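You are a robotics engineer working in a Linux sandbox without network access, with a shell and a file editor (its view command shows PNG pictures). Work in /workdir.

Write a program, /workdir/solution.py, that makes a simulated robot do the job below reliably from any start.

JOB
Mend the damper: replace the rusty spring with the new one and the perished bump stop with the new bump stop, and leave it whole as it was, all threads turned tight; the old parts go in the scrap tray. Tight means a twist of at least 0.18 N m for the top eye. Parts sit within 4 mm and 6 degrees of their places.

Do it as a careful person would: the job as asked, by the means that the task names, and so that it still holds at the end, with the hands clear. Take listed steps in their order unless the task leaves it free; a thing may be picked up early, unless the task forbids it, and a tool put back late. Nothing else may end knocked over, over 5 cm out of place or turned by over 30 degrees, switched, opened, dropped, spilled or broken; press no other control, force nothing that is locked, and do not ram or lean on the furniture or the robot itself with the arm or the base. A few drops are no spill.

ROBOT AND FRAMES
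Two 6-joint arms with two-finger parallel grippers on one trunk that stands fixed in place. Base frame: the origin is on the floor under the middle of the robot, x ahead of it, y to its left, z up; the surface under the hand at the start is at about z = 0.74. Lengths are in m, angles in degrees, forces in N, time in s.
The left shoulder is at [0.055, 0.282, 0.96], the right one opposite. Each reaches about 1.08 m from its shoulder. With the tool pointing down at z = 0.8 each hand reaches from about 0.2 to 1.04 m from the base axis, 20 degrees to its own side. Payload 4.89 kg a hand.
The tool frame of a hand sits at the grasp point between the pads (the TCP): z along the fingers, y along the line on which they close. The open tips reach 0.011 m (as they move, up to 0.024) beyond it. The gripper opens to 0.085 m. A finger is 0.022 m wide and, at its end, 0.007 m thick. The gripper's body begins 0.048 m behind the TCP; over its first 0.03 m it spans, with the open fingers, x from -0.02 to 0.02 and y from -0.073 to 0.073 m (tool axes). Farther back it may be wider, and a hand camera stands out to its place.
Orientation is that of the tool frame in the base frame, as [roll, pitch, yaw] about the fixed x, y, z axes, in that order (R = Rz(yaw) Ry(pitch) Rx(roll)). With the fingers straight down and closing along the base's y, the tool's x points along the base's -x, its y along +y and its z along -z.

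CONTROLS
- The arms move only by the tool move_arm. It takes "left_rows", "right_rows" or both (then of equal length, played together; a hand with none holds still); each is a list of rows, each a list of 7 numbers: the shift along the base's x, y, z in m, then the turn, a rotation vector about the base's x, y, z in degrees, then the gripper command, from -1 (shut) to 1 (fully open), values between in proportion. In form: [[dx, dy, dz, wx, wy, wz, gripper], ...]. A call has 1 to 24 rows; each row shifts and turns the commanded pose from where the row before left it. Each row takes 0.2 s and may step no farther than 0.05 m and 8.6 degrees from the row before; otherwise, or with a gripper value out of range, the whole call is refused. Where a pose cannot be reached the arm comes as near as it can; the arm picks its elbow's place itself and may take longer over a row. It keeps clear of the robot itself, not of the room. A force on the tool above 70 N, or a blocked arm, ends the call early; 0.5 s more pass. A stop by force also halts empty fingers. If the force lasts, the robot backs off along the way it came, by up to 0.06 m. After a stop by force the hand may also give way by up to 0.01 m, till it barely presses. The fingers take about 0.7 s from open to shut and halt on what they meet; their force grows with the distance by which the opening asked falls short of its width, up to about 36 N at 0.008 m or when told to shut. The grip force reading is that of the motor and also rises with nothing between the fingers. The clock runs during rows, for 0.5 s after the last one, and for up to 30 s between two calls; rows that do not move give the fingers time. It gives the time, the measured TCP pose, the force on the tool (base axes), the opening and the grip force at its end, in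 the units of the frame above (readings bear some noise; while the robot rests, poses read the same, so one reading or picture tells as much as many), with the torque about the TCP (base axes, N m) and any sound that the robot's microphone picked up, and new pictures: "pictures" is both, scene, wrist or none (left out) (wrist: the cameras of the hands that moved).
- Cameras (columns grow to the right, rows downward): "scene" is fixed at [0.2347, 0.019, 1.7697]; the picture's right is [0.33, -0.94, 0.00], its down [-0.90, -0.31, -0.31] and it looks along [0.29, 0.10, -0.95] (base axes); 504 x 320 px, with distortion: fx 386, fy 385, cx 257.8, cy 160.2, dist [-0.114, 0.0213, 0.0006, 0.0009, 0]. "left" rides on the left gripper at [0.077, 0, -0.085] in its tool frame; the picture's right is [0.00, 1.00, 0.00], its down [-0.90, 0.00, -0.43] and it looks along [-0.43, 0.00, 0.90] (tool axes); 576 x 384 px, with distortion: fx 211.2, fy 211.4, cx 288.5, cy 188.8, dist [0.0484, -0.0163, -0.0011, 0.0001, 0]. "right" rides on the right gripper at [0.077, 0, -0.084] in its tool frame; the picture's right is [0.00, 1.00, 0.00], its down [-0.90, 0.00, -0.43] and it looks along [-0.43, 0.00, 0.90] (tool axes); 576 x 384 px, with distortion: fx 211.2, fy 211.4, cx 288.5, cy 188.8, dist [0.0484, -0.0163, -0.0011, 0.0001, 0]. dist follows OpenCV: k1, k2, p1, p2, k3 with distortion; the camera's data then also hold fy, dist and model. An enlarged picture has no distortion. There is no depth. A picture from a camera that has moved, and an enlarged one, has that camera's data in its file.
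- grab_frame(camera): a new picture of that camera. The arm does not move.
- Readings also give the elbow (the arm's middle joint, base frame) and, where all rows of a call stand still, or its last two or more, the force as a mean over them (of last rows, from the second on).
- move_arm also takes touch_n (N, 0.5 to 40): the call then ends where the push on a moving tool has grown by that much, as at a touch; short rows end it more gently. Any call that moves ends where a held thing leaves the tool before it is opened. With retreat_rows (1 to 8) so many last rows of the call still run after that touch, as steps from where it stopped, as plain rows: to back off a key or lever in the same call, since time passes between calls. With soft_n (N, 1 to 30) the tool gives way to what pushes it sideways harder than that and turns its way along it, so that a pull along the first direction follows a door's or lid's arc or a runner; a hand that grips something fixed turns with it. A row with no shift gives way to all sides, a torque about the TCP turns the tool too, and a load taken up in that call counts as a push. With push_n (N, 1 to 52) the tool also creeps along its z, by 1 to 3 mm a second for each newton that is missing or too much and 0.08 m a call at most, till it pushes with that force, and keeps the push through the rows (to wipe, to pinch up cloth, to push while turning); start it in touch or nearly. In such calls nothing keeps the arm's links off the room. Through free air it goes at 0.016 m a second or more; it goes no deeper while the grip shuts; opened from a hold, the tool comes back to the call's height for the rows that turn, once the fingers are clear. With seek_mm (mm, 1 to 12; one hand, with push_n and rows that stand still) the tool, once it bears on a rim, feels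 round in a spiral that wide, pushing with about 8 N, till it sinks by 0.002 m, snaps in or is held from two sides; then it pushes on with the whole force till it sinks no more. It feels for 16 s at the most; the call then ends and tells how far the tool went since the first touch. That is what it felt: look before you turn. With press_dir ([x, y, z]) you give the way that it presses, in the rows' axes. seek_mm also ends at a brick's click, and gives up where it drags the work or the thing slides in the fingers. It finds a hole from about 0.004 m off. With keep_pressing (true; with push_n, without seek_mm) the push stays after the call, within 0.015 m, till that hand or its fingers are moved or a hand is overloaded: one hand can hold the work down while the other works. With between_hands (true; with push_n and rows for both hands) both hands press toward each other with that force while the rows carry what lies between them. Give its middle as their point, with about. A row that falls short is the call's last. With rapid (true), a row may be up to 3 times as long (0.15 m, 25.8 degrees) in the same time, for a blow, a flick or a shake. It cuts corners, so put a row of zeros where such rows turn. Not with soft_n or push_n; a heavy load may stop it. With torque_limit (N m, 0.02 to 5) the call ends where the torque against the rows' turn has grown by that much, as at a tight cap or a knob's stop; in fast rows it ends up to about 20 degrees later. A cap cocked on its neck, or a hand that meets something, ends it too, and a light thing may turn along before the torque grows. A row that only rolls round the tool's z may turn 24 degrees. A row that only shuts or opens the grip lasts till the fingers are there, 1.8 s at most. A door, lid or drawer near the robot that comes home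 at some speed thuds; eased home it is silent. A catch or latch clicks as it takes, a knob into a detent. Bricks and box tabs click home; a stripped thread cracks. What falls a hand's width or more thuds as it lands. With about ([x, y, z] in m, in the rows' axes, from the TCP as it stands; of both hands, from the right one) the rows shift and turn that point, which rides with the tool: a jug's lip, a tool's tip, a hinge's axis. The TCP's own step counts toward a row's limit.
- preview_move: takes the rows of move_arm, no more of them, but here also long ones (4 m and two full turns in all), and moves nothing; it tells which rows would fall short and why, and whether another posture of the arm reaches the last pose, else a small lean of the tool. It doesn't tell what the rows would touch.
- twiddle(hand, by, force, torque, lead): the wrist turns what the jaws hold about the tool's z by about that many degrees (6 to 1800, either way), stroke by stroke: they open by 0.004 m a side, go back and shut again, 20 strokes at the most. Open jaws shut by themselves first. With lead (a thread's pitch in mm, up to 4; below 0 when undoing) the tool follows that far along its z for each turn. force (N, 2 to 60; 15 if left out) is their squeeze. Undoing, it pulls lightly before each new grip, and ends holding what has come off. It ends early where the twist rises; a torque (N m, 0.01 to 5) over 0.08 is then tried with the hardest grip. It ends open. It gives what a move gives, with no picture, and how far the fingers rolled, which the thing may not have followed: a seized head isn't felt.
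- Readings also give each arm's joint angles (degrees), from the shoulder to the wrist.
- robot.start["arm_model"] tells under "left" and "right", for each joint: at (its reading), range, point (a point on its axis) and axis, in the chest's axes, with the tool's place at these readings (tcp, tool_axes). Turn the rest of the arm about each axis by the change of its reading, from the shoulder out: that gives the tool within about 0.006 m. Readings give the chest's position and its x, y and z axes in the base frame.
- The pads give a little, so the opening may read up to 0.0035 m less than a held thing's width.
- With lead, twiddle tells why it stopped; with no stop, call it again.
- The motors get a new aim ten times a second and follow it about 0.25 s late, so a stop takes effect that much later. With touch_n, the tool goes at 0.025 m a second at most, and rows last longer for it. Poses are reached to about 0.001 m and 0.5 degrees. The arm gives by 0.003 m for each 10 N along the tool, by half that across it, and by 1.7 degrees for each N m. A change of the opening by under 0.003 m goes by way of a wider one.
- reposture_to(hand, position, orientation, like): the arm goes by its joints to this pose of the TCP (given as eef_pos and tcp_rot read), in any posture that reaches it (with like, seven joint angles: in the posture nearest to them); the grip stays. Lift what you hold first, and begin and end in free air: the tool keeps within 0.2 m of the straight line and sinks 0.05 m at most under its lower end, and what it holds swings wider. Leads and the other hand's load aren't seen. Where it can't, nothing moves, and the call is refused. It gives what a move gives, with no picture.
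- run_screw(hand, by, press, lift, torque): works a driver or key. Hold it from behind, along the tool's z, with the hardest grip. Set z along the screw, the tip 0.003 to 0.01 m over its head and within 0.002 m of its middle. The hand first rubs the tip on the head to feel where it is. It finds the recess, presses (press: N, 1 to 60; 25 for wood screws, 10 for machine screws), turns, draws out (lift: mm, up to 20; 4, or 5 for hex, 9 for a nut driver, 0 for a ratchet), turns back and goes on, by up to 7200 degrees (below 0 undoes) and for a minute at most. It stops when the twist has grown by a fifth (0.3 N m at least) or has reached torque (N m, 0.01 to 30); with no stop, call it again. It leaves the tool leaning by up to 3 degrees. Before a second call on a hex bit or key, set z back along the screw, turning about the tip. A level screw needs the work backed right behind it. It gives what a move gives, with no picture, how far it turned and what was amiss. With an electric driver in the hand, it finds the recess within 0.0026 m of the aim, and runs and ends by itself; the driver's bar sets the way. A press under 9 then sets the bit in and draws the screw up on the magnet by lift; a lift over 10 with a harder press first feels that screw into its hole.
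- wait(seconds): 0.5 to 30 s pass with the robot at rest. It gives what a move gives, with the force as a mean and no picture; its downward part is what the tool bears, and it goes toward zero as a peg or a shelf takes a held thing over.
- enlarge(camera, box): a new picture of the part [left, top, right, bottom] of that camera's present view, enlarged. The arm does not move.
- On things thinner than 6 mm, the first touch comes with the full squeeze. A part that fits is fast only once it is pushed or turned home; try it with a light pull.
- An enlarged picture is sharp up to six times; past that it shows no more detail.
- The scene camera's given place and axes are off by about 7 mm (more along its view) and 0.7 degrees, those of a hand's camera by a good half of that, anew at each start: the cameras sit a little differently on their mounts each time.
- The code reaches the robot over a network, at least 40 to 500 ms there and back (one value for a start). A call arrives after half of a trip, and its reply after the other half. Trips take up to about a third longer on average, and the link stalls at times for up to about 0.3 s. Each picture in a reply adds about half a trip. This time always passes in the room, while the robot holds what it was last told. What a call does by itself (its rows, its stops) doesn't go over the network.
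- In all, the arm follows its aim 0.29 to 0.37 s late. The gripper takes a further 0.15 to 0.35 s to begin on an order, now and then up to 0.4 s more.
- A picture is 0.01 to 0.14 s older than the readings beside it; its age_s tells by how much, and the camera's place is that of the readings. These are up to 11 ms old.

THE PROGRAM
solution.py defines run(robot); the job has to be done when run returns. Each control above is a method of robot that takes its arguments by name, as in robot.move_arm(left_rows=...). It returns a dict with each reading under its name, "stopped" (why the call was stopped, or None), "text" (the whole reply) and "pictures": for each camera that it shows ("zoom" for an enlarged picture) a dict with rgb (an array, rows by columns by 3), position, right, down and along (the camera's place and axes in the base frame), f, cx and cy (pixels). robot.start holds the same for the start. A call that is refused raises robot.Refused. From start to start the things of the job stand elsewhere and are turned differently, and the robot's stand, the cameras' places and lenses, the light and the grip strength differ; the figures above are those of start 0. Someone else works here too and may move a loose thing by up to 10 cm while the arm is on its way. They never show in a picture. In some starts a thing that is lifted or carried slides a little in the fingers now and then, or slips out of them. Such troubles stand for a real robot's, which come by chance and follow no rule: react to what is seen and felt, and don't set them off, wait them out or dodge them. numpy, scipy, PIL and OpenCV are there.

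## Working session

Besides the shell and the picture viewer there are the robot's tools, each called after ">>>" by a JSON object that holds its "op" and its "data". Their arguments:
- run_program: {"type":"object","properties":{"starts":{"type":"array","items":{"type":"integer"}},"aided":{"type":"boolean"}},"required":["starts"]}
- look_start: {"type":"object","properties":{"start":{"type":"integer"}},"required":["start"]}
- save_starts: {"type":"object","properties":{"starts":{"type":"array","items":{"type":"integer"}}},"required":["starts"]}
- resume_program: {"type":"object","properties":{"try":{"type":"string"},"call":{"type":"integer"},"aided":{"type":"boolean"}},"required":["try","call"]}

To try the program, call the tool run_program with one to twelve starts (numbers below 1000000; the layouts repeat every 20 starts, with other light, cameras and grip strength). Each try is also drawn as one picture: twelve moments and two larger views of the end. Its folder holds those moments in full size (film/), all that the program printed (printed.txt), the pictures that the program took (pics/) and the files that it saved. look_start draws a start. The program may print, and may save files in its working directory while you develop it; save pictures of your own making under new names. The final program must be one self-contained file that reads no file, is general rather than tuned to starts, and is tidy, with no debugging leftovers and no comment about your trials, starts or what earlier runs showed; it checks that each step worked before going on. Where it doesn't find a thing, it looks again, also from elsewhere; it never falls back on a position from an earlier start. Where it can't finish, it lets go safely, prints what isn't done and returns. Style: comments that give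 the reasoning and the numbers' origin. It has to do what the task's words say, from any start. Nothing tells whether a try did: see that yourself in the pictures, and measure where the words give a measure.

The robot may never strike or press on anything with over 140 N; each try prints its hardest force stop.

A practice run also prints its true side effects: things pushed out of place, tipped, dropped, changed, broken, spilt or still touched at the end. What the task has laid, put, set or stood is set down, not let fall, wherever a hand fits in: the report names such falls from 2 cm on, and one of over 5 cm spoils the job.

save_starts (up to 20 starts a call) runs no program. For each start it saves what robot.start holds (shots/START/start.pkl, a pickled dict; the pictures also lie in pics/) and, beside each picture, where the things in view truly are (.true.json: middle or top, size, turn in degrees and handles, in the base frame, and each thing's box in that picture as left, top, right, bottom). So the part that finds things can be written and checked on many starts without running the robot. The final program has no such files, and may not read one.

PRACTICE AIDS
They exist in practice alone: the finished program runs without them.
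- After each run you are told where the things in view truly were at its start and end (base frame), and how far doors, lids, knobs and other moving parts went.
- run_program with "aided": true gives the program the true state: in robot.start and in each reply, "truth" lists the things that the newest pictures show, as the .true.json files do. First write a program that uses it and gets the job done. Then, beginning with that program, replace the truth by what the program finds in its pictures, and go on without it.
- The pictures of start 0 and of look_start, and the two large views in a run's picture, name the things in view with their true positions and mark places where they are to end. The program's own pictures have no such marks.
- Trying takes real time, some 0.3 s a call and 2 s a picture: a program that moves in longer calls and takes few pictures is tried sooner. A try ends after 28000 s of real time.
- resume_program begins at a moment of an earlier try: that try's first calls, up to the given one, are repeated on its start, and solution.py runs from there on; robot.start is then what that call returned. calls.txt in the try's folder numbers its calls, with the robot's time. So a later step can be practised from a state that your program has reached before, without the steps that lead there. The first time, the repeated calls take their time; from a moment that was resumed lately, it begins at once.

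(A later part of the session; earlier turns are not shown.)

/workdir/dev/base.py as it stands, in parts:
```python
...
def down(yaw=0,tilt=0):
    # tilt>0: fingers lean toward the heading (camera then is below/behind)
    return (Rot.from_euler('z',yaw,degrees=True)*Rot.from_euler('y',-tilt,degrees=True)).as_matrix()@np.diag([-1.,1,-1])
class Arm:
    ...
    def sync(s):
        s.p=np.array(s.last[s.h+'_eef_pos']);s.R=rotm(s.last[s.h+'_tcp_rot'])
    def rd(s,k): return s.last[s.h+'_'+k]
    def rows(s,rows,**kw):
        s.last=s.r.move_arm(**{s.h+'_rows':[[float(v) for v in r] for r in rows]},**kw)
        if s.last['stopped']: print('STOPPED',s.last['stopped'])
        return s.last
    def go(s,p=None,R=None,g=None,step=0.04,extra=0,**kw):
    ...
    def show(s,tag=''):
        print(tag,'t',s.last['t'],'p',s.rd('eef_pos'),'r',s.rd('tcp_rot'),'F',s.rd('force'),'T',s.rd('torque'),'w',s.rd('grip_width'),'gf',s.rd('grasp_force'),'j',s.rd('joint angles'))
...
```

```bash
cd /workdir; ls -R runs/002_start2; head -c 3000 runs/002_start2/printed.txt; cat runs/002_start2/calls.txt
```

```text
runs/002_start2:
calls.txt
film
film.png
pics
printed.txt
solution.py

runs/002_start2/film:
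00_0s.png
01_0s.png
02_0s.png
03_5s.png
04_5s.png
05_5s.png
06_5s.png
07_5s.png
08_5s.png
09_5s.png
10_5s.png
11_5s.png

runs/002_start2/pics:
000_left.json
000_left.png
000_right.json
000_right.png
000_scene.json
000_scene.png
002_right.json
002_right.png
003_zoom.json
003_zoom.png
004_zoom.json
004_zoom.png
005_zoom.json
005_zoom.png
006_zoom.json
006_zoom.png
008_right.json
008_right.png
010_zoom.json
010_zoom.png
011_zoom.json
011_zoom.png
['Refused', 'start']
[{'name': 'new bump stop', 'centre': [0.473, -0.261, 0.75], 'size': [0.022, 0.022, 0.02], 'yaw': -21.0, 'tilt': 0, 'foot_top_z': [0.74, 0.76]}, {'name': 'new spring', 'centre': [0.495, -0.149, 0.799], 'size': [0.036, 0.034, 0.118], 'yaw': 111.0, 'tilt': 0, 'foot_top_z': [0.74, 0.858]}, {'name': 'blue shroud', 'centre': [0.605, -0.065, 0.893], 'size': [0.044, 0.044, 0.078], 'yaw': -90.0, 'tilt': 0, 'foot_top_z': [0.854, 0.931]}, {'name': 'top eye', 'centre': [0.605, -0.065, 0.952], 'size': [0.027, 0.023, 0.042], 'yaw': -90.0, 'tilt': 0, 'foot_top_z': [0.931, 0.973]}, {'name': 'rusty spring', 'centre': [0.605, -0.065, 0.861], 'size': [0.036, 0.034, 0.118], 'yaw': -90.0, 'tilt': 0, 'foot_top_z': [0.802, 0.92]}, {'name': 'scrap', 'top': [0.547, 0.072, 0.744], 'size': [0.104, 0.204], 'yaw': -75.0}]
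 t 1.9 p [0.6181, -0.064, 1.1202] r [-180.0, 9.8, 179.8] F [0.5, 1.0, 0.0] T [-0.01, -0.01, 0.0] w 0.0853 gf 0.1 j [22.2, 16.9, 0.0, 76.6, 102.5, 93.7, 22.2]
dict_keys(['stopped', 'text', 'taken', 'truth', 'pictures'])
{'position': array([ 0.5281, -0.0641,  1.1906]), 'right': array([0.0016, 1.    , 0.0019]), 'down': array([ 0.8145, -0.0025,  0.5801]), 'along': array([ 5.801e-01,  6.000e-04, -8.145e-01]), 'f': 822.2, 'cx': 72.0, 'cy': -81.7, 'age_s': 0.123, 'rgb': (384, 576, 3)}
3.89 times; it has an f, cx and cy of its own
 t 4.0 p [0.5228, -0.041, 1.0508] r [179.8, 20.2, -179.9] F [0.8, 0.2, 1.1] T [0.01, 0.04, 0.03] w 0.0853 gf 0.0 j [30.4, 7.4, 0.0, 102.5, 127.6, 99.9, 28.8]
 t 5.0 p [0.5005, -0.0403, 0.9786] r [-179.8, 35.2, -179.7] F [0.9, 0.3, 0.3] T [0.01, 0.0, 0.0] w 0.0853 gf 0.0 j [35.5, 10.6, 0.0, 119.3, 159.7, 109.6, 30.0]
t: 5.0
left_eef_pos: [0.3671, 0.1261, 1.2503]
left_tcp_rot: [180.0, 0.0, 180.0]
left_force: [-0.2, -0.7, 0.4]
left_torque: [0.0, 0.02, 0.03]
left_grip_width: 0.0853
left_grasp_force: 0.1
left_joint angles: [25.4, -9.7, 0.0, 82.9, 73.2, 90.0, 25.4]
left_elbow: [-0.01, 0.4454, 1.3794]
right_eef_pos: [0.5005, -0.0403, 0.9786]
right_tcp_rot: [-179.8, 35.2, -179.7]
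right_force: [0.9, 0.3, 0.3]
right_torque: [0.01, 0.0, 0.0]
right_grip_width: 0.0853
right_grasp_force: 0.0
right_joint angles: [35.5, 10.6, 0.0, 119.3, 159.7, 109.6, 30.0]
right_elbow: [0.1191, -0.3696, 1.3763]
right joints allow a turn about the tool's z of: [140.0, -200.0]
chest position: [0.0001, -0.0001, 0.96]
chest axes: [[1.0, 0.0, -0.0001], [0.0, 1.0, 0.0], [0.0001, 0.0, 1.0]]
[{'name': 'new bump stop', 'centre': [0.473, -0.261, 0.75], 'size': [0.022, 0.022, 0.02], 'yaw': -21.0, 'tilt': 0, 'foot_top_z': [0.74, 0.76]}, {'name': 'new spring', 'centre': [0.495, -0.149, 0.799], 'size': [0.036, 0.034, 0.118], 'yaw': 111.0, 'tilt': 0, 'foot_top_z': [0.74, 0.858]}, {'name': 'blue shroud', 'centre': [0.605, -0.065, 0.893], 'size': [0.044, 0.044, 0.078], 'yaw': -90.0, 'tilt': 0, 'foot_top_z': [0.854, 0.931]}, {'name': 'top eye', 'centre': [0.605, -0.065, 0.952], 'size': [0.027, 0.023, 0.042], 'yaw': -90.0, 'tilt': 0, 'foot_top_z': [0.931, 0.973]}, {'n1 1.9 s move_arm
2 2.0 s grab_frame
3 2.1 s enlarge
4 2.2 s enlarge
5 2.3 s enlarge
6 2.4 s enlarge
7 4.0 s move_arm
8 5.0 s move_arm
9 5.2 s enlarge
10 5.3 s enlarge
```

View /workdir/runs/002_start2/film.png

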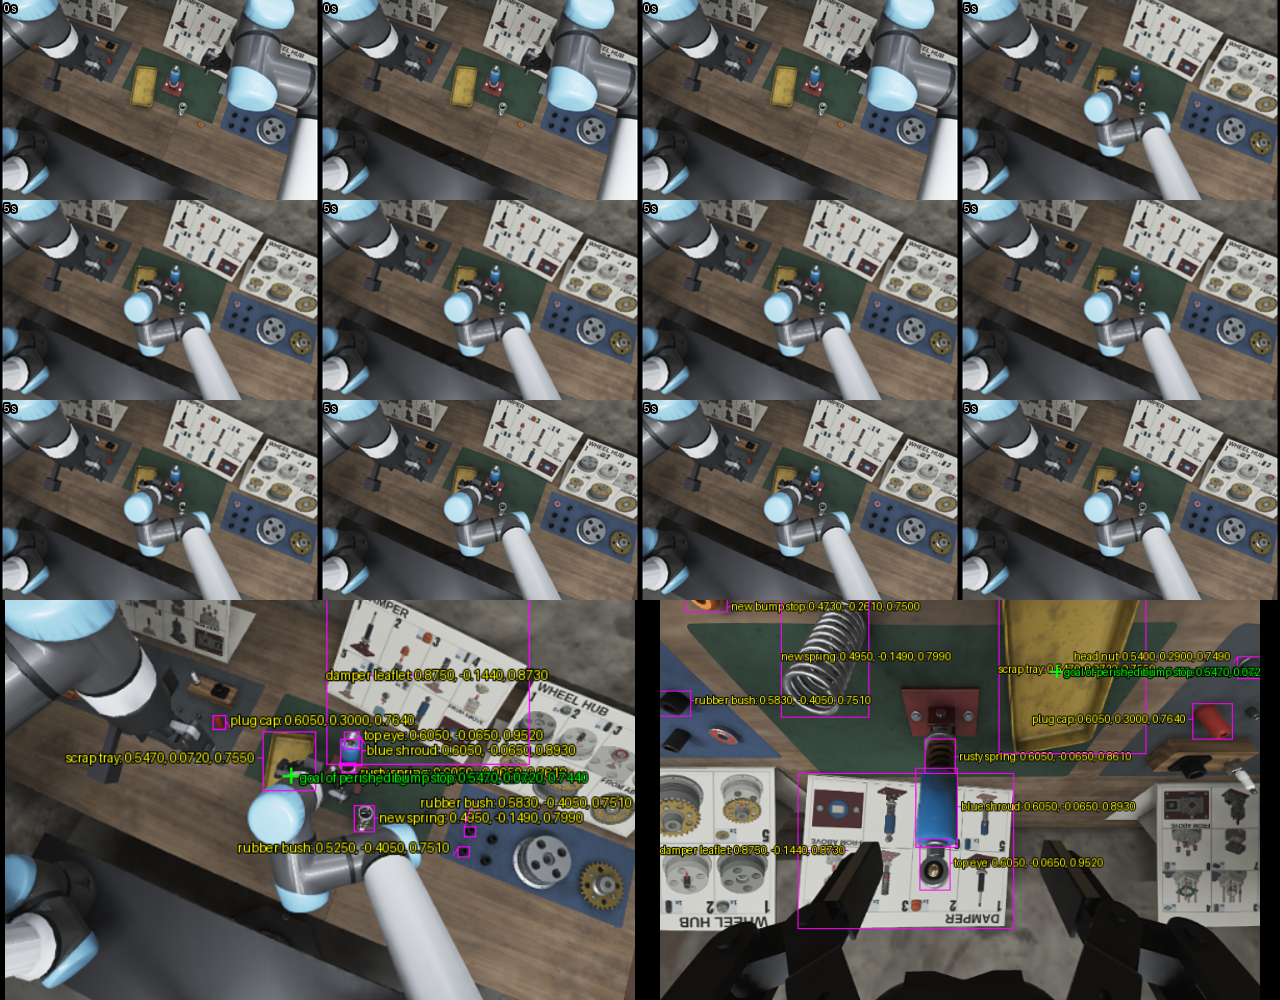

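```bash
cd /workdir; cat > dev/mont.py <<'E'
import sys
from PIL import Image, ImageDraw
# usage: mont.py out cols [-r] [-s scale] files...
a=sys.argv[1:];out=a[0];cols=int(a[1]);a=a[2:]
rot=False;sc=1
while a[0].startswith('-'):
    if a[0]=='-r':rot=True;a=a[1:]
    elif a[0]=='-s':sc=float(a[1]);a=a[2:]
ims=[Image.open(f).convert('RGB') for f in a]
if rot: ims=[i.rotate(180) for i in ims]
ims=[i.resize((int(i.width*sc),int(i.height*sc)),Image.LANCZOS) for i in ims]
w=max(i.width for i in ims);h=max(i.height for i in ims)
W=Image.new('RGB',(w*cols,h*((len(ims)+cols-1)//cols)))
for k,i in enumerate(ims):
    ImageDraw.Draw(i).text((2,2),'/'.join(a[k].split('/')[-3::2]),fill=(255,255,0))
    W.paste(i,((k%cols)*w,(k//cols)*h))
W.save(out)
E
P=runs/002_start2/pics; python3 dev/mont.py pics/a.png 2 -r $P/006_zoom.png $P/005_zoom.png $P/004_zoom.png $P/003_zoom.png $P/002_right.png $P/008_right.png $P/011_zoom.png $P/010_zoom.png
```

```text
(no output)
```

View /workdir/pics/a.png

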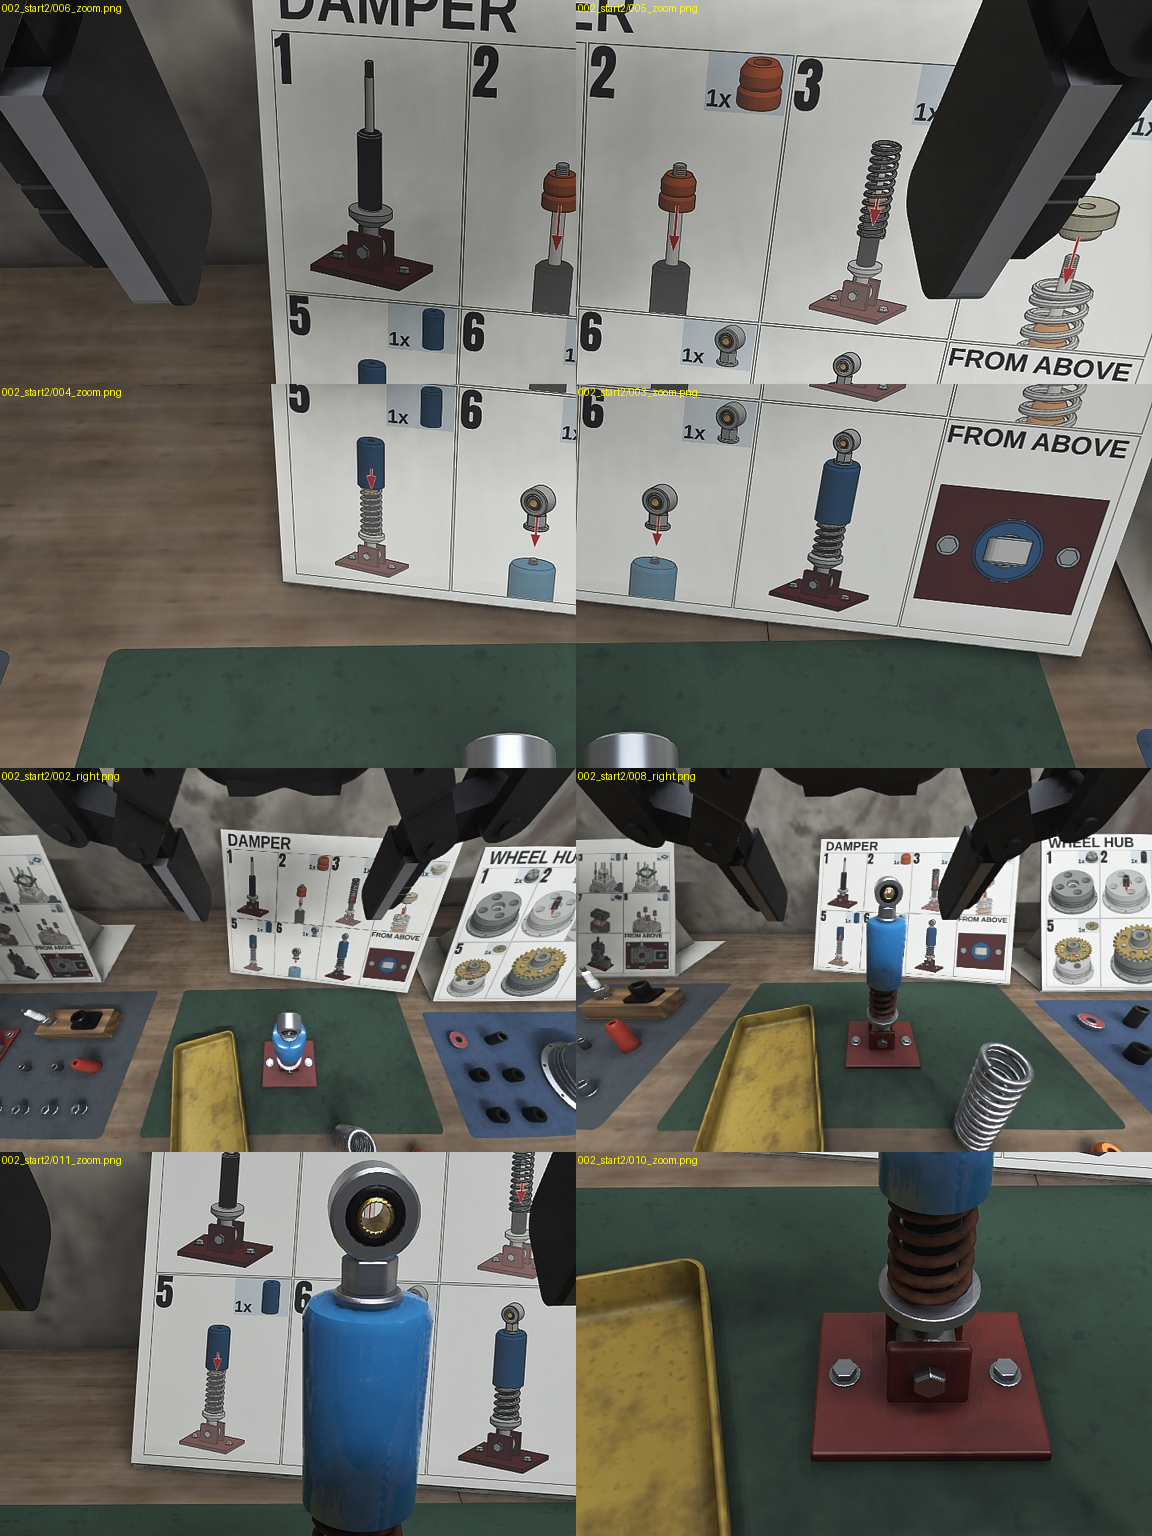

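```bash
cd /workdir; cat > dev/e2.py <<'E'
def T(rep,name):
    for t in rep.get('truth') or []:
        if t['name']==name: return t
def tail(rep):
    return ' | '.join(l for l in rep['text'].split('\n') if not l.startswith(('left_','right_','chest','t:')))
def run(robot):
    a=Arm(robot,'right');l=Arm(robot,'left')
    D=np.array(T(robot.start,'top eye')['centre'][:2])
    # left hand as a side camera
    l.go([0.50,0.20,1.15],down(-70,0));l.go([D[0]-0.05,D[1]+0.14,0.98],down(-70,40),pictures='wrist');l.show()
    a.last=l.last
    a.go([*D,1.05],down(90));a.show()
    a.go([*D,0.968],down(90),g=0.2,extra=3);a.show()
    robot.enlarge(camera='left',box=[200,160,380,280])
    a.rows([[0]*6+[-1]]);a.g=-1;a.rows([[0]*6+[-1]]*3);a.show('grip');print(tail(a.last))
    r=robot.enlarge(camera='left',box=[200,160,380,280]);print(T(r,'top eye'))
    robot.grab_frame(camera='right')
    for i in range(3):
        a.last=robot.twiddle(hand='right',by=-720,force=30,lead=-1.25);a.show('tw');print(tail(a.last),a.last['stopped'])
        r=robot.enlarge(camera='left',box=[200,160,380,280]);print(T(r,'top eye'))
        if a.rd('grasp_force')>5:break
    print({k:v for k,v in a.last.items() if k not in('text','truth')})
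E
cat dev/base.py dev/e2.py > solution.py
```

```text
(no output)
```

>>> {"op": "run_program", "data": {"starts": [2], "aided": true}}

```text
start 2: the program ran to its end; ended at 226 s after 15 calls; force stops 0; side effects: none; picture: runs/003_start2/film.png
truly, at the start (base frame, m): new bump stop middle [0.473, -0.261, 0.75], turned -21.0 degrees; new spring middle [0.495, -0.149, 0.799], turned 111.0 degrees; blue shroud middle [0.605, -0.065, 0.893], turned -90.0 degrees; top eye middle [0.605, -0.065, 0.952], turned -90.0 degrees; rusty spring middle [0.605, -0.065, 0.861], turned -90.0 degrees; scrap top [0.547, 0.072, 0.744], turned -75.0 degrees
truly, at the end (base frame, m): new bump stop middle [0.473, -0.261, 0.75], turned -21.0 degrees; new spring middle [0.495, -0.149, 0.799], turned 111.0 degrees; blue shroud middle [0.605, -0.065, 0.893], turned -84.0 degrees; top eye middle [0.605, -0.065, 0.955], turned 170.0 degrees; rusty spring middle [0.605, -0.065, 0.861], turned -87.0 degrees; scrap top [0.547, 0.072, 0.744], turned -75.0 degrees; scrap tray middle [0.547, 0.072, 0.755], turned -75.0 degrees; damper leaflet middle [0.875, -0.144, 0.873], turned -98.0 degrees; plug cap middle [0.605, 0.3, 0.764], turned -90.0 degrees; head nut middle [0.54, 0.29, 0.749], turned -90.0 degrees; head nut middle [0.54, 0.34, 0.749], turned -90.0 degrees; reed valve middle [0.685, 0.335, 0.771], turned -90.0 degrees; hollow dowel middle [0.605, 0.365, 0.748], turned -90.0 degrees; head nut middle [0.54, 0.39, 0.749], turned -90.0 degrees; rubber bush middle [0.583, -0.405, 0.751], turned -90.0 degrees; wheel bearing middle [0.645, -0.4, 0.745], turned -90.0 degrees
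, 20.9, 0.0, 78.5, 99.4, 90.1, -68.8]
 t 9.4 p [0.6039, -0.0653, 0.9669] r [-180.0, -0.1, -90.0] F [-0.5, -0.5, -0.8] T [0.01, 0.0, -0.02] w 0.051 gf 0.0 j [21.2, 23.5, 0.0, 87.5, 111.0, 90.0, -68.8]
grip t 12.9 p [0.6049, -0.0652, 0.9673] r [-179.9, 0.0, -90.0] F [3.8, 0.3, 0.6] T [0.02, -0.03, 0.02] w 0.0182 gf 37.8 j [21.2, 23.5, 0.0, 87.5, 111.1, 90.1, -68.8]
right joints allow a turn about the tool's z of: [240.0, -100.0]
{'name': 'top eye', 'centre': [0.605, -0.065, 0.952], 'size': [0.027, 0.023, 0.042], 'yaw': -90.0, 'tilt': 0, 'foot_top_z': [0.931, 0.973]}
tw t 96.0 p [0.6049, -0.065, 0.9701] r [180.0, 0.0, -8.9] F [0.4, -0.1, -0.3] T [-0.02, 0.0, -0.03] w 0.0482 gf 0.1 j [21.2, 23.5, 0.0, 87.1, 110.6, 90.0, -149.9]
fingers rolled: -702.0 | strokes: 6 None
{'name': 'top eye', 'centre': [0.605, -0.065, 0.955], 'size': [0.027, 0.023, 0.042], 'yaw': 171.0, 'tilt': 0, 'foot_top_z': [0.934, 0.976]}
tw t 159.7 p [0.605, -0.0652, 0.9733] r [-179.8, 0.5, -9.3] F [-0.4, 0.3, 0.2] T [0.01, -0.05, -0.01] w 0.0285 gf 0.1 j [21.0, 23.4, 0.0, 86.6, 109.8, 89.6, -149.7]
fingers rolled: -720.0 | strokes: 5 None
{'name': 'top eye', 'centre': [0.605, -0.065, 0.955], 'size': [0.027, 0.023, 0.042], 'yaw': 171.0, 'tilt': 0, 'foot_top_z': [0.934, 0.976]}
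tw t 226.0 p [0.6049, -0.0649, 0.9753] r [179.9, 0.0, -9.7] F [-0.3, 0.1, 0.5] T [0.01, 0.02, -0.02] w 0.0285 gf 0.2 j [21.2, 23.3, 0.0, 86.5, 109.8, 90.1, -149.1]
fingers rolled: -720.0 | strokes: 5 None
{'name': 'top eye', 'centre': [0.605, -0.065, 0.955], 'size': [0.027, 0.023, 0.042], 'yaw': 170.0, 'tilt': 0, 'foot_top_z': [0.934, 0.976]}
{'stopped': None, 't': 226.0, 'left_eef_pos': [0.556, 0.0748, 0.9787], 'left_tcp_rot': [180.0, 40.1, 109.9], 'left_force': [0.3, -0.5, -0.6], 'left_mean force': [0.01, 0.03, -0.01], 'left_torque': [-0.03, 0.03, -0.02], 'left_grip_width': 0.0853, 'left_grasp_force': 0.0, 'left_joint angles': [8.1, 9.9, 0.0, 120.1, 151.6, 55.3, -55.2], 'left_elbow': [0.129, 0.4041, 1.3793], 'right_eef_pos': [0.6049, -0.0649, 0.9753], 'right_tcp_rot': [179.9, 0.0, -9.7], 'right_force': [-0.3, 0.1, 0.5], 'right_mean force': [-0.07, 0.04, -0.1], 'right_torque': [0.01, 0.02, -0.02], 'right_grip_width': 0.0285, 'right_grasp_force': 0.2, 'right_joint angles': [21.2, 23.3, 0.0, 86.5, 109.8, 90.1, -149.1], 'right_elbow': [0.2148, -0.3513, 1.3498], 'chest position': [0.0, -0.0001, 0.96], 'chest axes': [[1.0, 0.0, 0.0], [0.0, 1.0, 0.0], [0.0, 0.0, 1.0]], 'fingers rolled': -720.0, 'strokes': 5, 'pictures': {}}
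```

```bash
cd /workdir; ls runs/003_start2/pics; P=runs/003_start2/pics; python3 dev/mont.py pics/a.png 3 -r $(ls $P/*.png | grep -v 000_); cat runs/003_start2/calls.txt
```

```text
000_left.json
000_left.png
000_right.json
000_right.png
000_scene.json
000_scene.png
002_left.json
002_left.png
006_zoom.json
006_zoom.png
010_zoom.json
010_zoom.png
011_right.json
011_right.png
014_zoom.json
014_zoom.png
017_zoom.json
017_zoom.png
020_zoom.json
020_zoom.png
1 2.5 s move_arm
2 4.4 s move_arm
3 7.5 s move_arm
4 9.4 s move_arm
5 9.5 s enlarge
6 11.6 s move_arm
7 12.9 s move_arm
8 13.0 s enlarge
9 13.1 s grab_frame
10 96.0 s twiddle
11 96.1 s enlarge
12 159.7 s twiddle
13 159.8 s enlarge
14 226.0 s twiddle
15 226.0 s enlarge
```

View /workdir/pics/a.png

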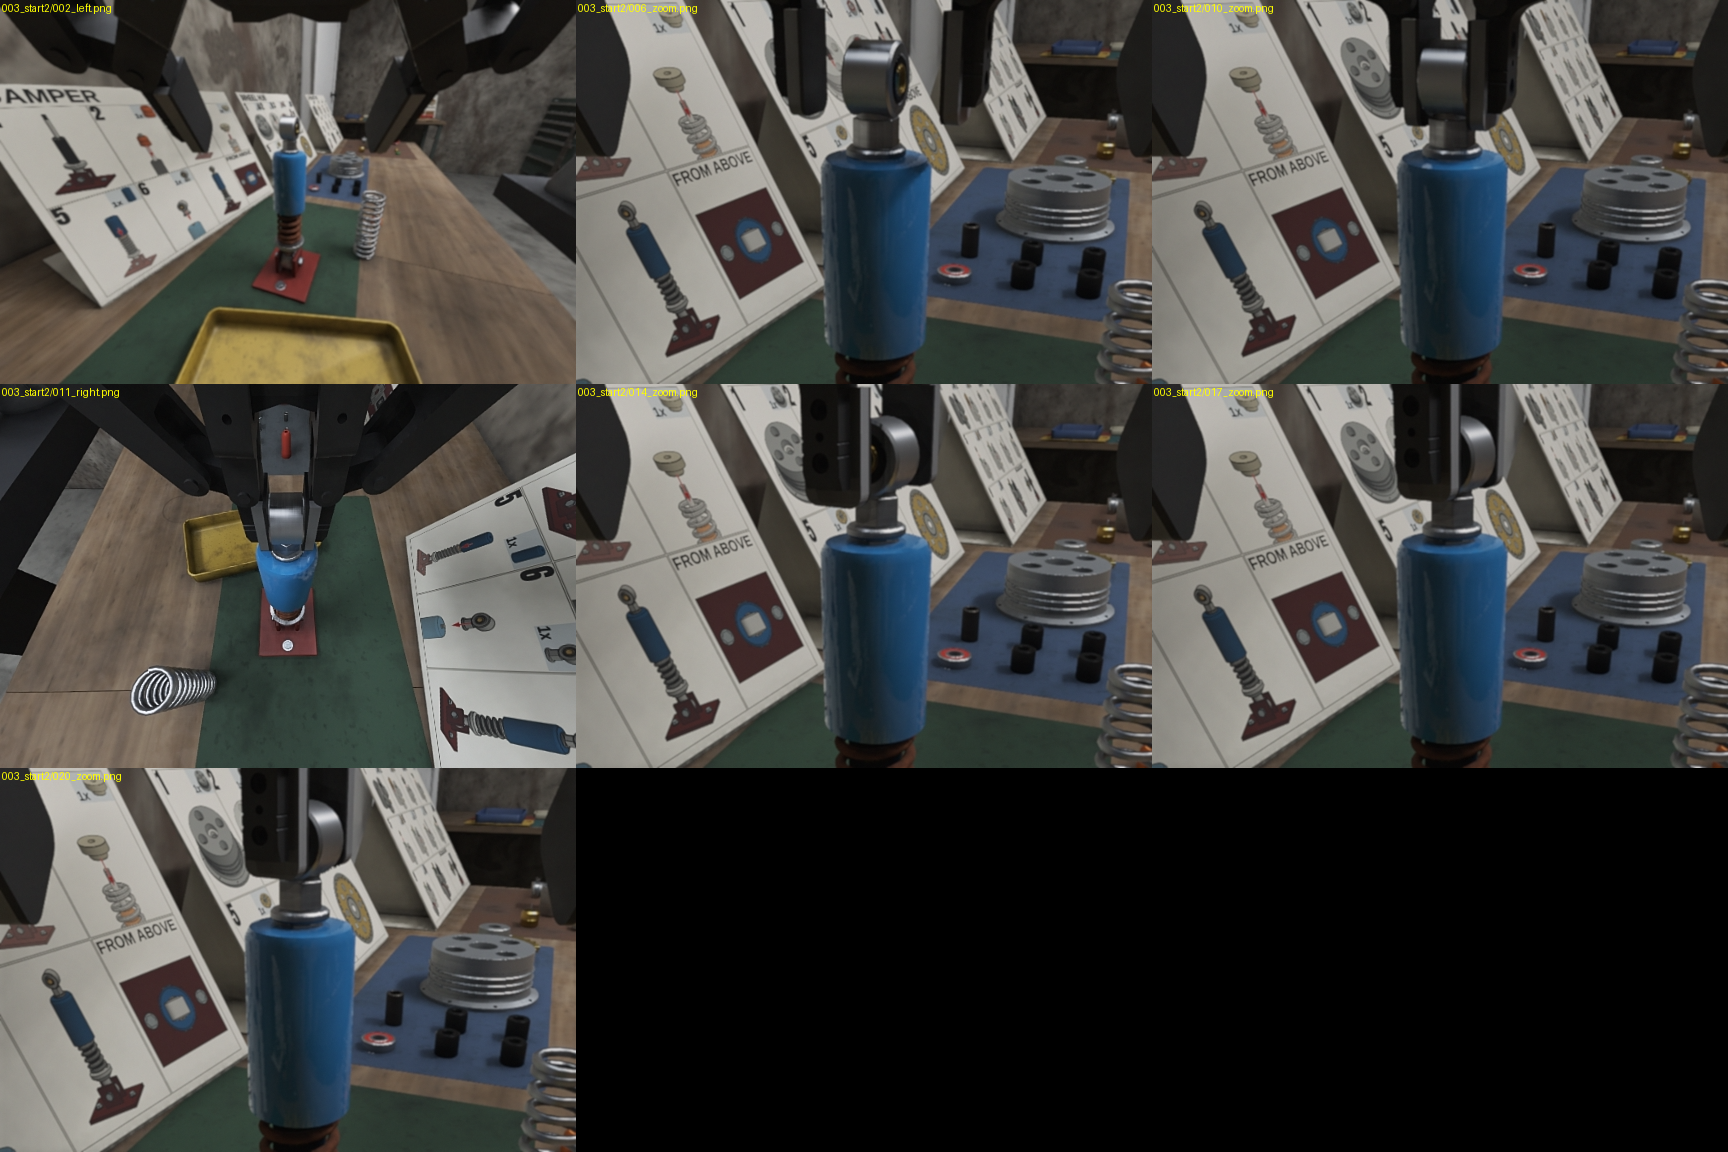

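```bash
cd /workdir; cat >> dev/base.py <<'E'
def T(rep,name):
    for t in rep.get('truth') or []:
        if t['name']==name: return t
def tail(rep):
    return ' | '.join(l for l in rep['text'].split('\n') if not l.startswith(('left_','right_','chest','t:','right joints','left joints')))
def grip(a,g):
    a.g=g;a.rows([[0]*6+[g]])
def gw(w): return w/0.085*2-1
E
cat > dev/e3.py <<'E'
def run(robot):
    a=Arm(robot,'right')
    D=np.array([0.605,-0.065]);z=0.967
    grip(a,gw(0.05))
    for i in range(12):
        a.sync();w=180 if i else 180
        a.rows([[0,0,0,0,0,-22.5,a.g]]*8)
        a.go([*D,z],down(-90));
        grip(a,-1);a.show('grip')
        a.rows([[0,0,0.00075/8,0,0,22.5,-1]]*8);a.show('turned');print(tail(a.last))
        z+=0.00075
        a.rows([[0,0,0.0015,0,0,0,-1]]+[[0]*6+[-1]]*2);a.show('pull');print(a.rd('mean force'))
        r=robot.enlarge(camera='left',box=[240,200,336,264]);print(T(r,'top eye'))
        if abs(a.rd('mean force')[2])<1.5:break
        a.rows([[0,0,-0.0015,0,0,0,-1]])
        grip(a,gw(0.05))
    a.go(a.p+[0,0,0.03],step=0.005,touch_n=8);a.show('lift')
    r=robot.enlarge(camera='left',box=[220,200,364,296]);print(r['truth'])
E
cat dev/base.py dev/e3.py > solution.py
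```

```text
(no output)
```

>>> {"op": "resume_program", "data": {"try": "runs/003_start2", "call": 7, "aided": true}}

```text
start 2: the program ran to its end; ended at 103 s after 65 calls; force stops 0; side effects: dp eye is still touched; picture: runs/004_start2/film.png
truly, at the start (base frame, m): new bump stop middle [0.473, -0.261, 0.75], turned -21.0 degrees; new spring middle [0.495, -0.149, 0.799], turned 111.0 degrees; blue shroud middle [0.605, -0.065, 0.893], turned -90.0 degrees; top eye middle [0.605, -0.065, 0.952], turned -90.0 degrees; rusty spring middle [0.605, -0.065, 0.861], turned -90.0 degrees; scrap top [0.547, 0.072, 0.744], turned -75.0 degrees
truly, at the end (base frame, m): new bump stop middle [0.473, -0.261, 0.75], turned -21.0 degrees; new spring middle [0.495, -0.149, 0.799], turned 111.0 degrees; blue shroud middle [0.605, -0.065, 0.893], turned -88.0 degrees; top eye middle [0.606, -0.065, 0.987], turned -90.0 degrees; rusty spring middle [0.605, -0.065, 0.861], turned -88.0 degrees; scrap top [0.547, 0.072, 0.744], turned -75.0 degrees; scrap tray middle [0.547, 0.072, 0.755], turned -75.0 degrees; plug cap middle [0.605, 0.3, 0.764], turned -90.0 degrees; head nut middle [0.54, 0.29, 0.749], turned -90.0 degrees; damper leaflet middle [0.875, -0.144, 0.873], turned -98.0 degrees; head nut middle [0.54, 0.34, 0.749], turned -90.0 degrees; reed valve middle [0.685, 0.335, 0.771], turned -90.0 degrees; head nut middle [0.54, 0.39, 0.749], turned -90.0 degrees; spark plug middle [0.685, 0.405, 0.794], turned -90.0 degrees; hollow dowel middle [0.605, 0.425, 0.748], turned -90.0 degrees; rubber bush middle [0.583, -0.405, 0.751], turned -90.0 degrees
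 eye', 'centre': [0.605, -0.065, 0.959], 'size': [0.027, 0.023, 0.042], 'yaw': -90.0, 'tilt': 0, 'foot_top_z': [0.938, 0.98]}
lift t 102.4 p [0.6065, -0.0649, 1.0025] r [179.9, -0.2, -90.0] F [0.2, 0.3, -0.2] T [0.01, -0.01, 0.0] w 0.0183 gf 37.3 j [21.2, 22.4, 0.0, 83.6, 105.8, 90.1, -68.8]
[{'name': 'new bump stop', 'centre': [0.473, -0.261, 0.75], 'size': [0.022, 0.022, 0.02], 'yaw': -21.0, 'tilt': 0, 'foot_top_z': [0.74, 0.76]}, {'name': 'new spring', 'centre': [0.495, -0.149, 0.799], 'size': [0.036, 0.034, 0.118], 'yaw': 111.0, 'tilt': 0, 'foot_top_z': [0.74, 0.858]}, {'name': 'blue shroud', 'centre': [0.605, -0.065, 0.893], 'size': [0.044, 0.044, 0.078], 'yaw': -88.0, 'tilt': 0, 'foot_top_z': [0.854, 0.931]}, {'name': 'top eye', 'centre': [0.606, -0.065, 0.987], 'size': [0.027, 0.023, 0.042], 'yaw': -90.0, 'tilt': 0, 'foot_top_z': [0.966, 1.008]}, {'name': 'rusty spring', 'centre': [0.605, -0.065, 0.861], 'size': [0.036, 0.034, 0.118], 'yaw': -88.0, 'tilt': 0, 'foot_top_z': [0.802, 0.92]}, {'name': 'scrap', 'top': [0.547, 0.072, 0.744], 'size': [0.104, 0.204], 'yaw': -75.0}, {'name': 'scrap tray', 'centre': [0.547, 0.072, 0.755], 'size': [0.11, 0.21, 0.03], 'yaw': -75.0, 'tilt': 0, 'foot_top_z': [0.74, 0.77]}, {'name': 'plug cap', 'centre': [0.605, 0.3, 0.764], 'size': [0.02, 0.02, 0.049], 'yaw': -90.0, 'tilt': 0, 'foot_top_z': [0.74, 0.789]}, {'name': 'head nut', 'centre': [0.54, 0.29, 0.749], 'size': [0.015, 0.013, 0.018], 'yaw': -90.0, 'tilt': 0, 'foot_top_z': [0.74, 0.758]}, {'name': 'damper leaflet', 'centre': [0.875, -0.144, 0.873], 'size': [0.42, 0.193, 0.265], 'yaw': -98.0, 'tilt': 0, 'foot_top_z': [0.74, 1.005]}, {'name': 'head nut', 'centre': [0.54, 0.34, 0.749], 'size': [0.015, 0.013, 0.018], 'yaw': -90.0, 'tilt': 0, 'foot_top_z': [0.74, 0.758]}, {'name':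 'reed valve', 'centre': [0.685, 0.335, 0.771], 'size': [0.046, 0.036, 0.05], 'yaw': -90.0, 'tilt': 0, 'foot_top_z': [0.746, 0.796]}, {'name': 'hollow dowel', 'centre': [0.605, 0.365, 0.748], 'size': [0.01, 0.01, 0.016], 'yaw': -90.0, 'tilt': 0, 'foot_top_z': [0.74, 0.756]}, {'name': 'head nut', 'centre': [0.54, 0.39, 0.749], 'size': [0.015, 0.013, 0.018], 'yaw': -90.0, 'tilt': 0, 'foot_top_z': [0.74, 0.758]}, {'name': 'spark plug', 'centre': [0.685, 0.405, 0.794], 'size': [0.024, 0.021, 0.072], 'yaw': -90.0, 'tilt': 0, 'foot_top_z': [0.757, 0.83]}, {'name': 'hollow dowel', 'centre': [0.605, 0.425, 0.748], 'size': [0.01, 0.01, 0.016], 'yaw': -90.0, 'tilt': 0, 'foot_top_z': [0.74, 0.756]}]
```

```bash
cd /workdir; sed -e "s/'size'.*'yaw'/yaw/" -e 's/ j \[.*//' runs/004_start2/printed.txt | grep -v '^$' | cut -c1-170 | head -60;  P=runs/004_start2/pics; python3 dev/mont.py pics/a.png 3 -r $(ls $P/*zoom.png | tail -3)
```

```text
grip t 19.1 p [0.605, -0.065, 0.9667] r [-179.9, 0.0, 90.1] F [-2.1, -0.6, 0.1] T [-0.04, 0.04, -0.03] w 0.0179 gf 37.7
turned t 21.4 p [0.6053, -0.0649, 0.9675] r [-179.9, 0.0, -90.1] F [0.7, -1.0, 0.4] T [0.0, 0.01, -0.04] w 0.0179 gf 37.9
pull t 22.7 p [0.6053, -0.0649, 0.9675] r [180.0, 0.0, -90.2] F [-0.4, 0.1, -2.1] T [0.0, -0.01, 0.02] w 0.0179 gf 37.5
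[0.25, -0.08, -2.66]
{'name': 'top eye', 'centre': [0.605, -0.065, 0.953], yaw: 90.0, 'tilt': 0, 'foot_top_z': [0.932, 0.974]}
grip t 30.1 p [0.6053, -0.0652, 0.9677] r [-179.7, -0.3, 90.1] F [1.4, -0.5, -0.1] T [-0.03, -0.03, -0.02] w 0.0179 gf 37.9
turned t 32.4 p [0.605, -0.0647, 0.9684] r [-179.7, -0.2, -90.1] F [-0.3, 0.0, 0.2] T [0.0, -0.03, -0.07] w 0.0179 gf 38.2
pull t 33.7 p [0.605, -0.0648, 0.9684] r [-179.7, -0.1, -90.1] F [0.2, 3.4, -4.0] T [0.05, -0.05, -0.01] w 0.0179 gf 37.7
[-0.17, 2.98, -4.0]
{'name': 'top eye', 'centre': [0.605, -0.065, 0.954], yaw: -90.0, 'tilt': 0, 'foot_top_z': [0.933, 0.975]}
grip t 40.9 p [0.605, -0.0646, 0.9685] r [179.8, 0.2, 89.9] F [-1.6, -0.2, 0.1] T [-0.02, 0.06, 0.01] w 0.018 gf 37.8
turned t 43.2 p [0.6049, -0.0654, 0.9691] r [179.8, 0.2, -90.1] F [-0.8, -0.2, 1.1] T [-0.02, -0.01, -0.04] w 0.018 gf 37.6
pull t 44.5 p [0.6049, -0.0655, 0.9691] r [179.8, 0.2, -90.2] F [0.0, -0.5, -2.1] T [0.0, -0.07, 0.0] w 0.018 gf 38.2
[0.09, 0.16, -2.55]
{'name': 'top eye', 'centre': [0.605, -0.065, 0.954], yaw: 90.0, 'tilt': 0, 'foot_top_z': [0.933, 0.975]}
grip t 51.7 p [0.6048, -0.0645, 0.9693] r [179.8, -0.1, 90.1] F [0.7, 0.3, 0.5] T [0.01, -0.02, 0.02] w 0.0182 gf 38.0
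turned t 54.0 p [0.6051, -0.0655, 0.9699] r [179.8, -0.1, -89.7] F [-2.0, -3.5, 0.4] T [0.06, -0.02, -0.04] w 0.0182 gf 37.6
pull t 55.2 p [0.605, -0.0655, 0.9699] r [179.8, -0.2, -89.6] F [1.1, -1.6, -4.8] T [0.0, -0.05, 0.02] w 0.0182 gf 37.8
[0.88, -2.59, -4.21]
{'name': 'top eye', 'centre': [0.605, -0.065, 0.955], yaw: -90.0, 'tilt': 0, 'foot_top_z': [0.934, 0.976]}
grip t 63.1 p [0.6049, -0.0656, 0.9705] r [-180.0, -0.1, 90.3] F [0.5, 0.1, 0.0] T [0.03, 0.0, 0.05] w 0.0179 gf 37.8
turned t 65.3 p [0.605, -0.0644, 0.971] r [180.0, -0.1, -89.9] F [-0.8, 0.1, -2.4] T [0.02, -0.02, -0.03] w 0.0179 gf 38.2
pull t 66.6 p [0.605, -0.0644, 0.971] r [180.0, 0.0, -89.8] F [-0.7, 3.0, -5.3] T [0.0, 0.0, 0.04] w 0.0179 gf 37.1
[-1.09, 2.91, -5.38]
{'name': 'top eye', 'centre': [0.605, -0.065, 0.956], yaw: 90.0, 'tilt': 0, 'foot_top_z': [0.935, 0.977]}
grip t 74.4 p [0.6049, -0.0645, 0.9705] r [179.9, 0.0, 90.2] F [-0.6, 0.5, 1.0] T [0.0, 0.04, -0.01] w 0.018 gf 38.0
turned t 76.7 p [0.6052, -0.0655, 0.9713] r [179.9, -0.1, -90.0] F [-2.9, -3.6, -1.2] T [0.09, -0.05, -0.05] w 0.018 gf 38.2
pull t 78.0 p [0.6051, -0.0654, 0.9713] r [179.9, -0.2, -89.9] F [-1.5, -3.0, -3.7] T [-0.07, -0.09, -0.06] w 0.018 gf 37.9
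[-1.8, -3.59, -4.09]
{'name': 'top eye', 'centre': [0.605, -0.065, 0.956], yaw: -90.0, 'tilt': 0, 'foot_top_z': [0.935, 0.977]}
grip t 85.6 p [0.6049, -0.0644, 0.9722] r [179.9, 0.3, 90.3] F [-0.5, 0.2, 0.8] T [0.0, 0.01, -0.02] w 0.018 gf 38.2
turned t 87.9 p [0.6051, -0.0654, 0.9726] r [179.9, 0.3, -89.7] F [-2.7, -0.9, 0.8] T [-0.03, 0.0, -0.04] w 0.018 gf 37.8
pull t 89.2 p [0.605, -0.0654, 0.9726] r [179.9, 0.3, -89.8] F [0.0, 0.6, -2.1] T [0.0, -0.01, 0.02] w 0.018 gf 37.9
[-0.39, 0.16, -2.52]
{'name': 'top eye', 'centre': [0.605, -0.065, 0.957], yaw: 90.0, 'tilt': 0, 'foot_top_z': [0.936, 0.978]}
grip t 96.8 p [0.6049, -0.065, 0.9726] r [179.8, -0.3, 90.2] F [0.4, 0.6, 0.2] T [0.01, 0.04, -0.03] w 0.0183 gf 38.0
turned t 99.1 p [0.6048, -0.0654, 0.9734] r [179.9, -0.2, -89.8] F [2.7, 0.9, -0.2] T [0.04, -0.07, -0.02] w 0.0183 gf 38.0
pull t 100.4 p [0.6047, -0.0653, 0.9749] r [179.9, -0.2, -90.0] F [1.2, 0.5, 0.1] T [-0.01, 0.02, -0.02] w 0.0183 gf 38.4
[0.65, 0.36, -0.56]
{'name': 'top eye', 'centre': [0.605, -0.065, 0.959], yaw: -90.0, 'tilt': 0, 'foot_top_z': [0.938, 0.98]}
lift t 102.4 p [0.6065, -0.0649, 1.0025] r [179.9, -0.2, -90.0] F [0.2, 0.3, -0.2] T [0.01, -0.01, 0.0] w 0.0183 gf 37.3
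[{'name': 'new bump stop', 'centre': [0.473, -0.261, 0.75], yaw: -90.0, 'tilt': 0, 'foot_top_z': [0.74, 0.756]}]
```

View /workdir/pics/a.png

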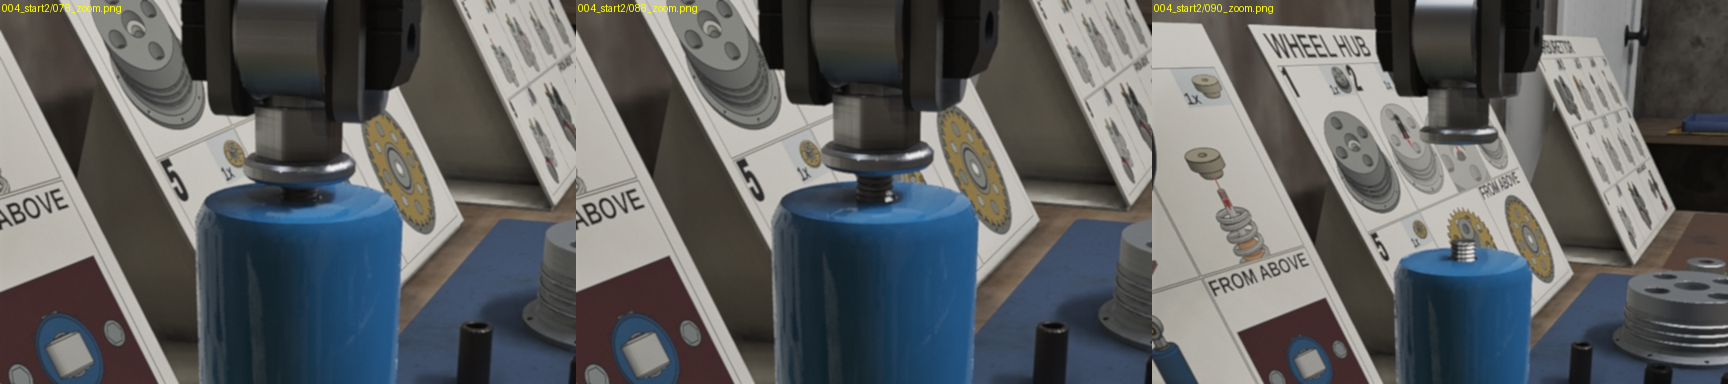

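```bash
cd /workdir; cat >> dev/base.py <<'E'
KEEP=('top eye','blue shroud','rusty spring','new spring','new bump stop','perished bump stop')
def pt(r):
    for t in r.get('truth') or []:
        if any(k in t['name'] for k in('eye','shroud','spring','bump','seat','damper','cap')) and 'leaflet' not in t['name'] and 'plug' not in t['name']:
            print('   ',t['name'],t.get('centre'),t['size'],t['yaw'],t.get('tilt'),t.get('foot_top_z'))
E
cat > dev/e4.py <<'E'
def run(robot):
    a=Arm(robot,'right');a.g=-1
    D=np.array([0.605,-0.065])
    a.go([0.60,-0.19,1.0],down(0));a.go([0.60,-0.19,0.79]);a.go([0.60,-0.19,0.77],touch_n=3);a.show('set');print(tail(a.last))
    grip(a,0.2);a.go([0.60,-0.19,1.0],pictures='wrist');a.go([*D,1.0],down(0),g=1,pictures='wrist')
    a.go([*D,0.92]);grip(a,-1);a.show('shroud')
    robot.grab_frame(camera='right')
    a.go([*D,1.03],step=0.01);a.show('up')
    r=robot.enlarge(camera='left',box=[200,190,380,310]);pt(r)
    r=robot.enlarge(camera='left',box=[240,210,336,274]);pt(r)
    a.go([0.68,-0.23,1.03],down(0));a.go([0.68,-0.23,0.82]);a.go([0.68,-0.23,0.79],touch_n=3);a.show('set');print(tail(a.last))
    grip(a,1);a.go([0.68,-0.23,1.0],pictures='wrist');a.go([*D,0.98],down(0),g=1,pictures='wrist');pt(a.last)
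    r=robot.enlarge(camera='right',box=[240,140,336,204])
E
cat dev/base.py dev/e4.py > solution.py
```

```text
(no output)
```

>>> {"op": "resume_program", "data": {"try": "runs/004_start2", "call": 65, "aided": true}}

```text
start 2: the program ran to its end; ended at 121 s after 19 calls; force stops 2, the hardest at 98 N; side effects: none; picture: runs/005_start2/film.png
truly, at the start (base frame, m): new bump stop middle [0.473, -0.261, 0.75], turned -21.0 degrees; new spring middle [0.495, -0.149, 0.799], turned 111.0 degrees; blue shroud middle [0.605, -0.065, 0.893], turned -90.0 degrees; top eye middle [0.605, -0.065, 0.952], turned -90.0 degrees; rusty spring middle [0.605, -0.065, 0.861], turned -90.0 degrees; scrap top [0.547, 0.072, 0.744], turned -75.0 degrees
truly, at the end (base frame, m): new bump stop middle [0.473, -0.261, 0.75], turned -21.0 degrees; new spring middle [0.495, -0.149, 0.799], turned 111.0 degrees; blue shroud middle [0.605, -0.065, 0.893], turned -67.0 degrees; top eye middle [0.605, -0.065, 0.957], turned 101.0 degrees; rusty spring middle [0.605, -0.065, 0.861], turned -88.0 degrees; scrap top [0.547, 0.072, 0.744], turned -75.0 degrees; scrap tray middle [0.547, 0.072, 0.755], turned -75.0 degrees; damper leaflet middle [0.875, -0.144, 0.873], turned -98.0 degrees; plug cap middle [0.605, 0.3, 0.764], turned -90.0 degrees; head nut middle [0.54, 0.29, 0.749], turned -90.0 degrees; head nut middle [0.54, 0.34, 0.749], turned -90.0 degrees; reed valve middle [0.685, 0.335, 0.771], turned -90.0 degrees; hollow dowel middle [0.605, 0.365, 0.748], turned -90.0 degrees; head nut middle [0.54, 0.39, 0.749], turned -90.0 degrees; rubber bush middle [0.583, -0.405, 0.751], turned -90.0 degrees; wheel bearing middle [0.645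, -0.4, 0.745], turned -90.0 degrees
6, 180.0] F [-1.5, 1.9, 21.3] T [0.04, -0.14, -0.02] w 0.0444 gf 37.2 j [21.1, 25.5, 0.0, 90.9, 117.0, 90.0, 21.1]
STOPPED stopped in row 8 (right hand): the held thing left the tool; the commanded pose is now the measured one
up t 111.2 p [0.6046, -0.065, 0.9806] r [180.0, 0.4, 180.0] F [-1.8, 0.2, 8.1] T [-0.08, -0.01, -0.04] w 0.0312 gf 38.2 j [21.2, 22.9, 0.0, 86.4, 109.6, 90.1, 21.3]
    new bump stop [0.473, -0.261, 0.75] [0.022, 0.022, 0.02] -21.0 0 [0.74, 0.76]
    new spring [0.495, -0.149, 0.799] [0.036, 0.034, 0.118] 111.0 0 [0.74, 0.858]
    blue shroud [0.605, -0.065, 0.893] [0.044, 0.044, 0.078] -67.0 0 [0.854, 0.932]
    top eye [0.605, -0.065, 0.957] [0.027, 0.023, 0.042] 71.0 0 [0.936, 0.978]
    rusty spring [0.605, -0.065, 0.861] [0.036, 0.034, 0.118] -88.0 0 [0.802, 0.92]
    new bump stop [0.473, -0.261, 0.75] [0.022, 0.022, 0.02] -21.0 0 [0.74, 0.76]
    new spring [0.495, -0.149, 0.799] [0.036, 0.034, 0.118] 111.0 0 [0.74, 0.858]
    blue shroud [0.605, -0.065, 0.893] [0.044, 0.044, 0.078] -67.0 0 [0.854, 0.932]
    top eye [0.605, -0.065, 0.957] [0.027, 0.023, 0.042] 71.0 0 [0.936, 0.978]
    rusty spring [0.605, -0.065, 0.861] [0.036, 0.034, 0.118] -88.0 0 [0.802, 0.92]
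STOPPED stopped in row 3 (right hand): the force on the tool passed its limit at 98 N (the readings are from after the stop); the commanded pose is now the measured one
STOPPED stopped in row 3 (right hand): the force on the tool passed its limit at 95 N (the readings are from after the stop); the commanded pose is now the measured one
STOPPED stopped in row 1 (right hand): the force on the tool changed by as much as was asked; the commanded pose now lies on the row's line, as far along as the tool got
set t 114.3 p [0.6254, -0.0817, 0.971] r [172.5, 0.0, -180.0] F [7.8, -6.1, -4.6] T [-0.08, -0.12, -0.02] w 0.0 gf 27.0 j [16.5, 22.8, 0.0, 88.9, 113.9, 82.8, 16.7]
stops so far: 2, the hardest at 98 N | stopped in row 1 (right hand): the force on the tool changed by as much as was asked; the commanded pose now lies on the row's line, as far along as the tool got
    new bump stop [0.473, -0.261, 0.75] [0.022, 0.022, 0.02] -21.0 0 [0.74, 0.76]
    new spring [0.495, -0.149, 0.799] [0.036, 0.034, 0.118] 111.0 0 [0.74, 0.858]
    blue shroud [0.605, -0.065, 0.893] [0.044, 0.044, 0.078] -67.0 0 [0.854, 0.932]
    top eye [0.605, -0.065, 0.957] [0.027, 0.023, 0.042] 101.0 0 [0.936, 0.978]
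    rusty spring [0.605, -0.065, 0.861] [0.036, 0.034, 0.118] -88.0 0 [0.802, 0.92]
```

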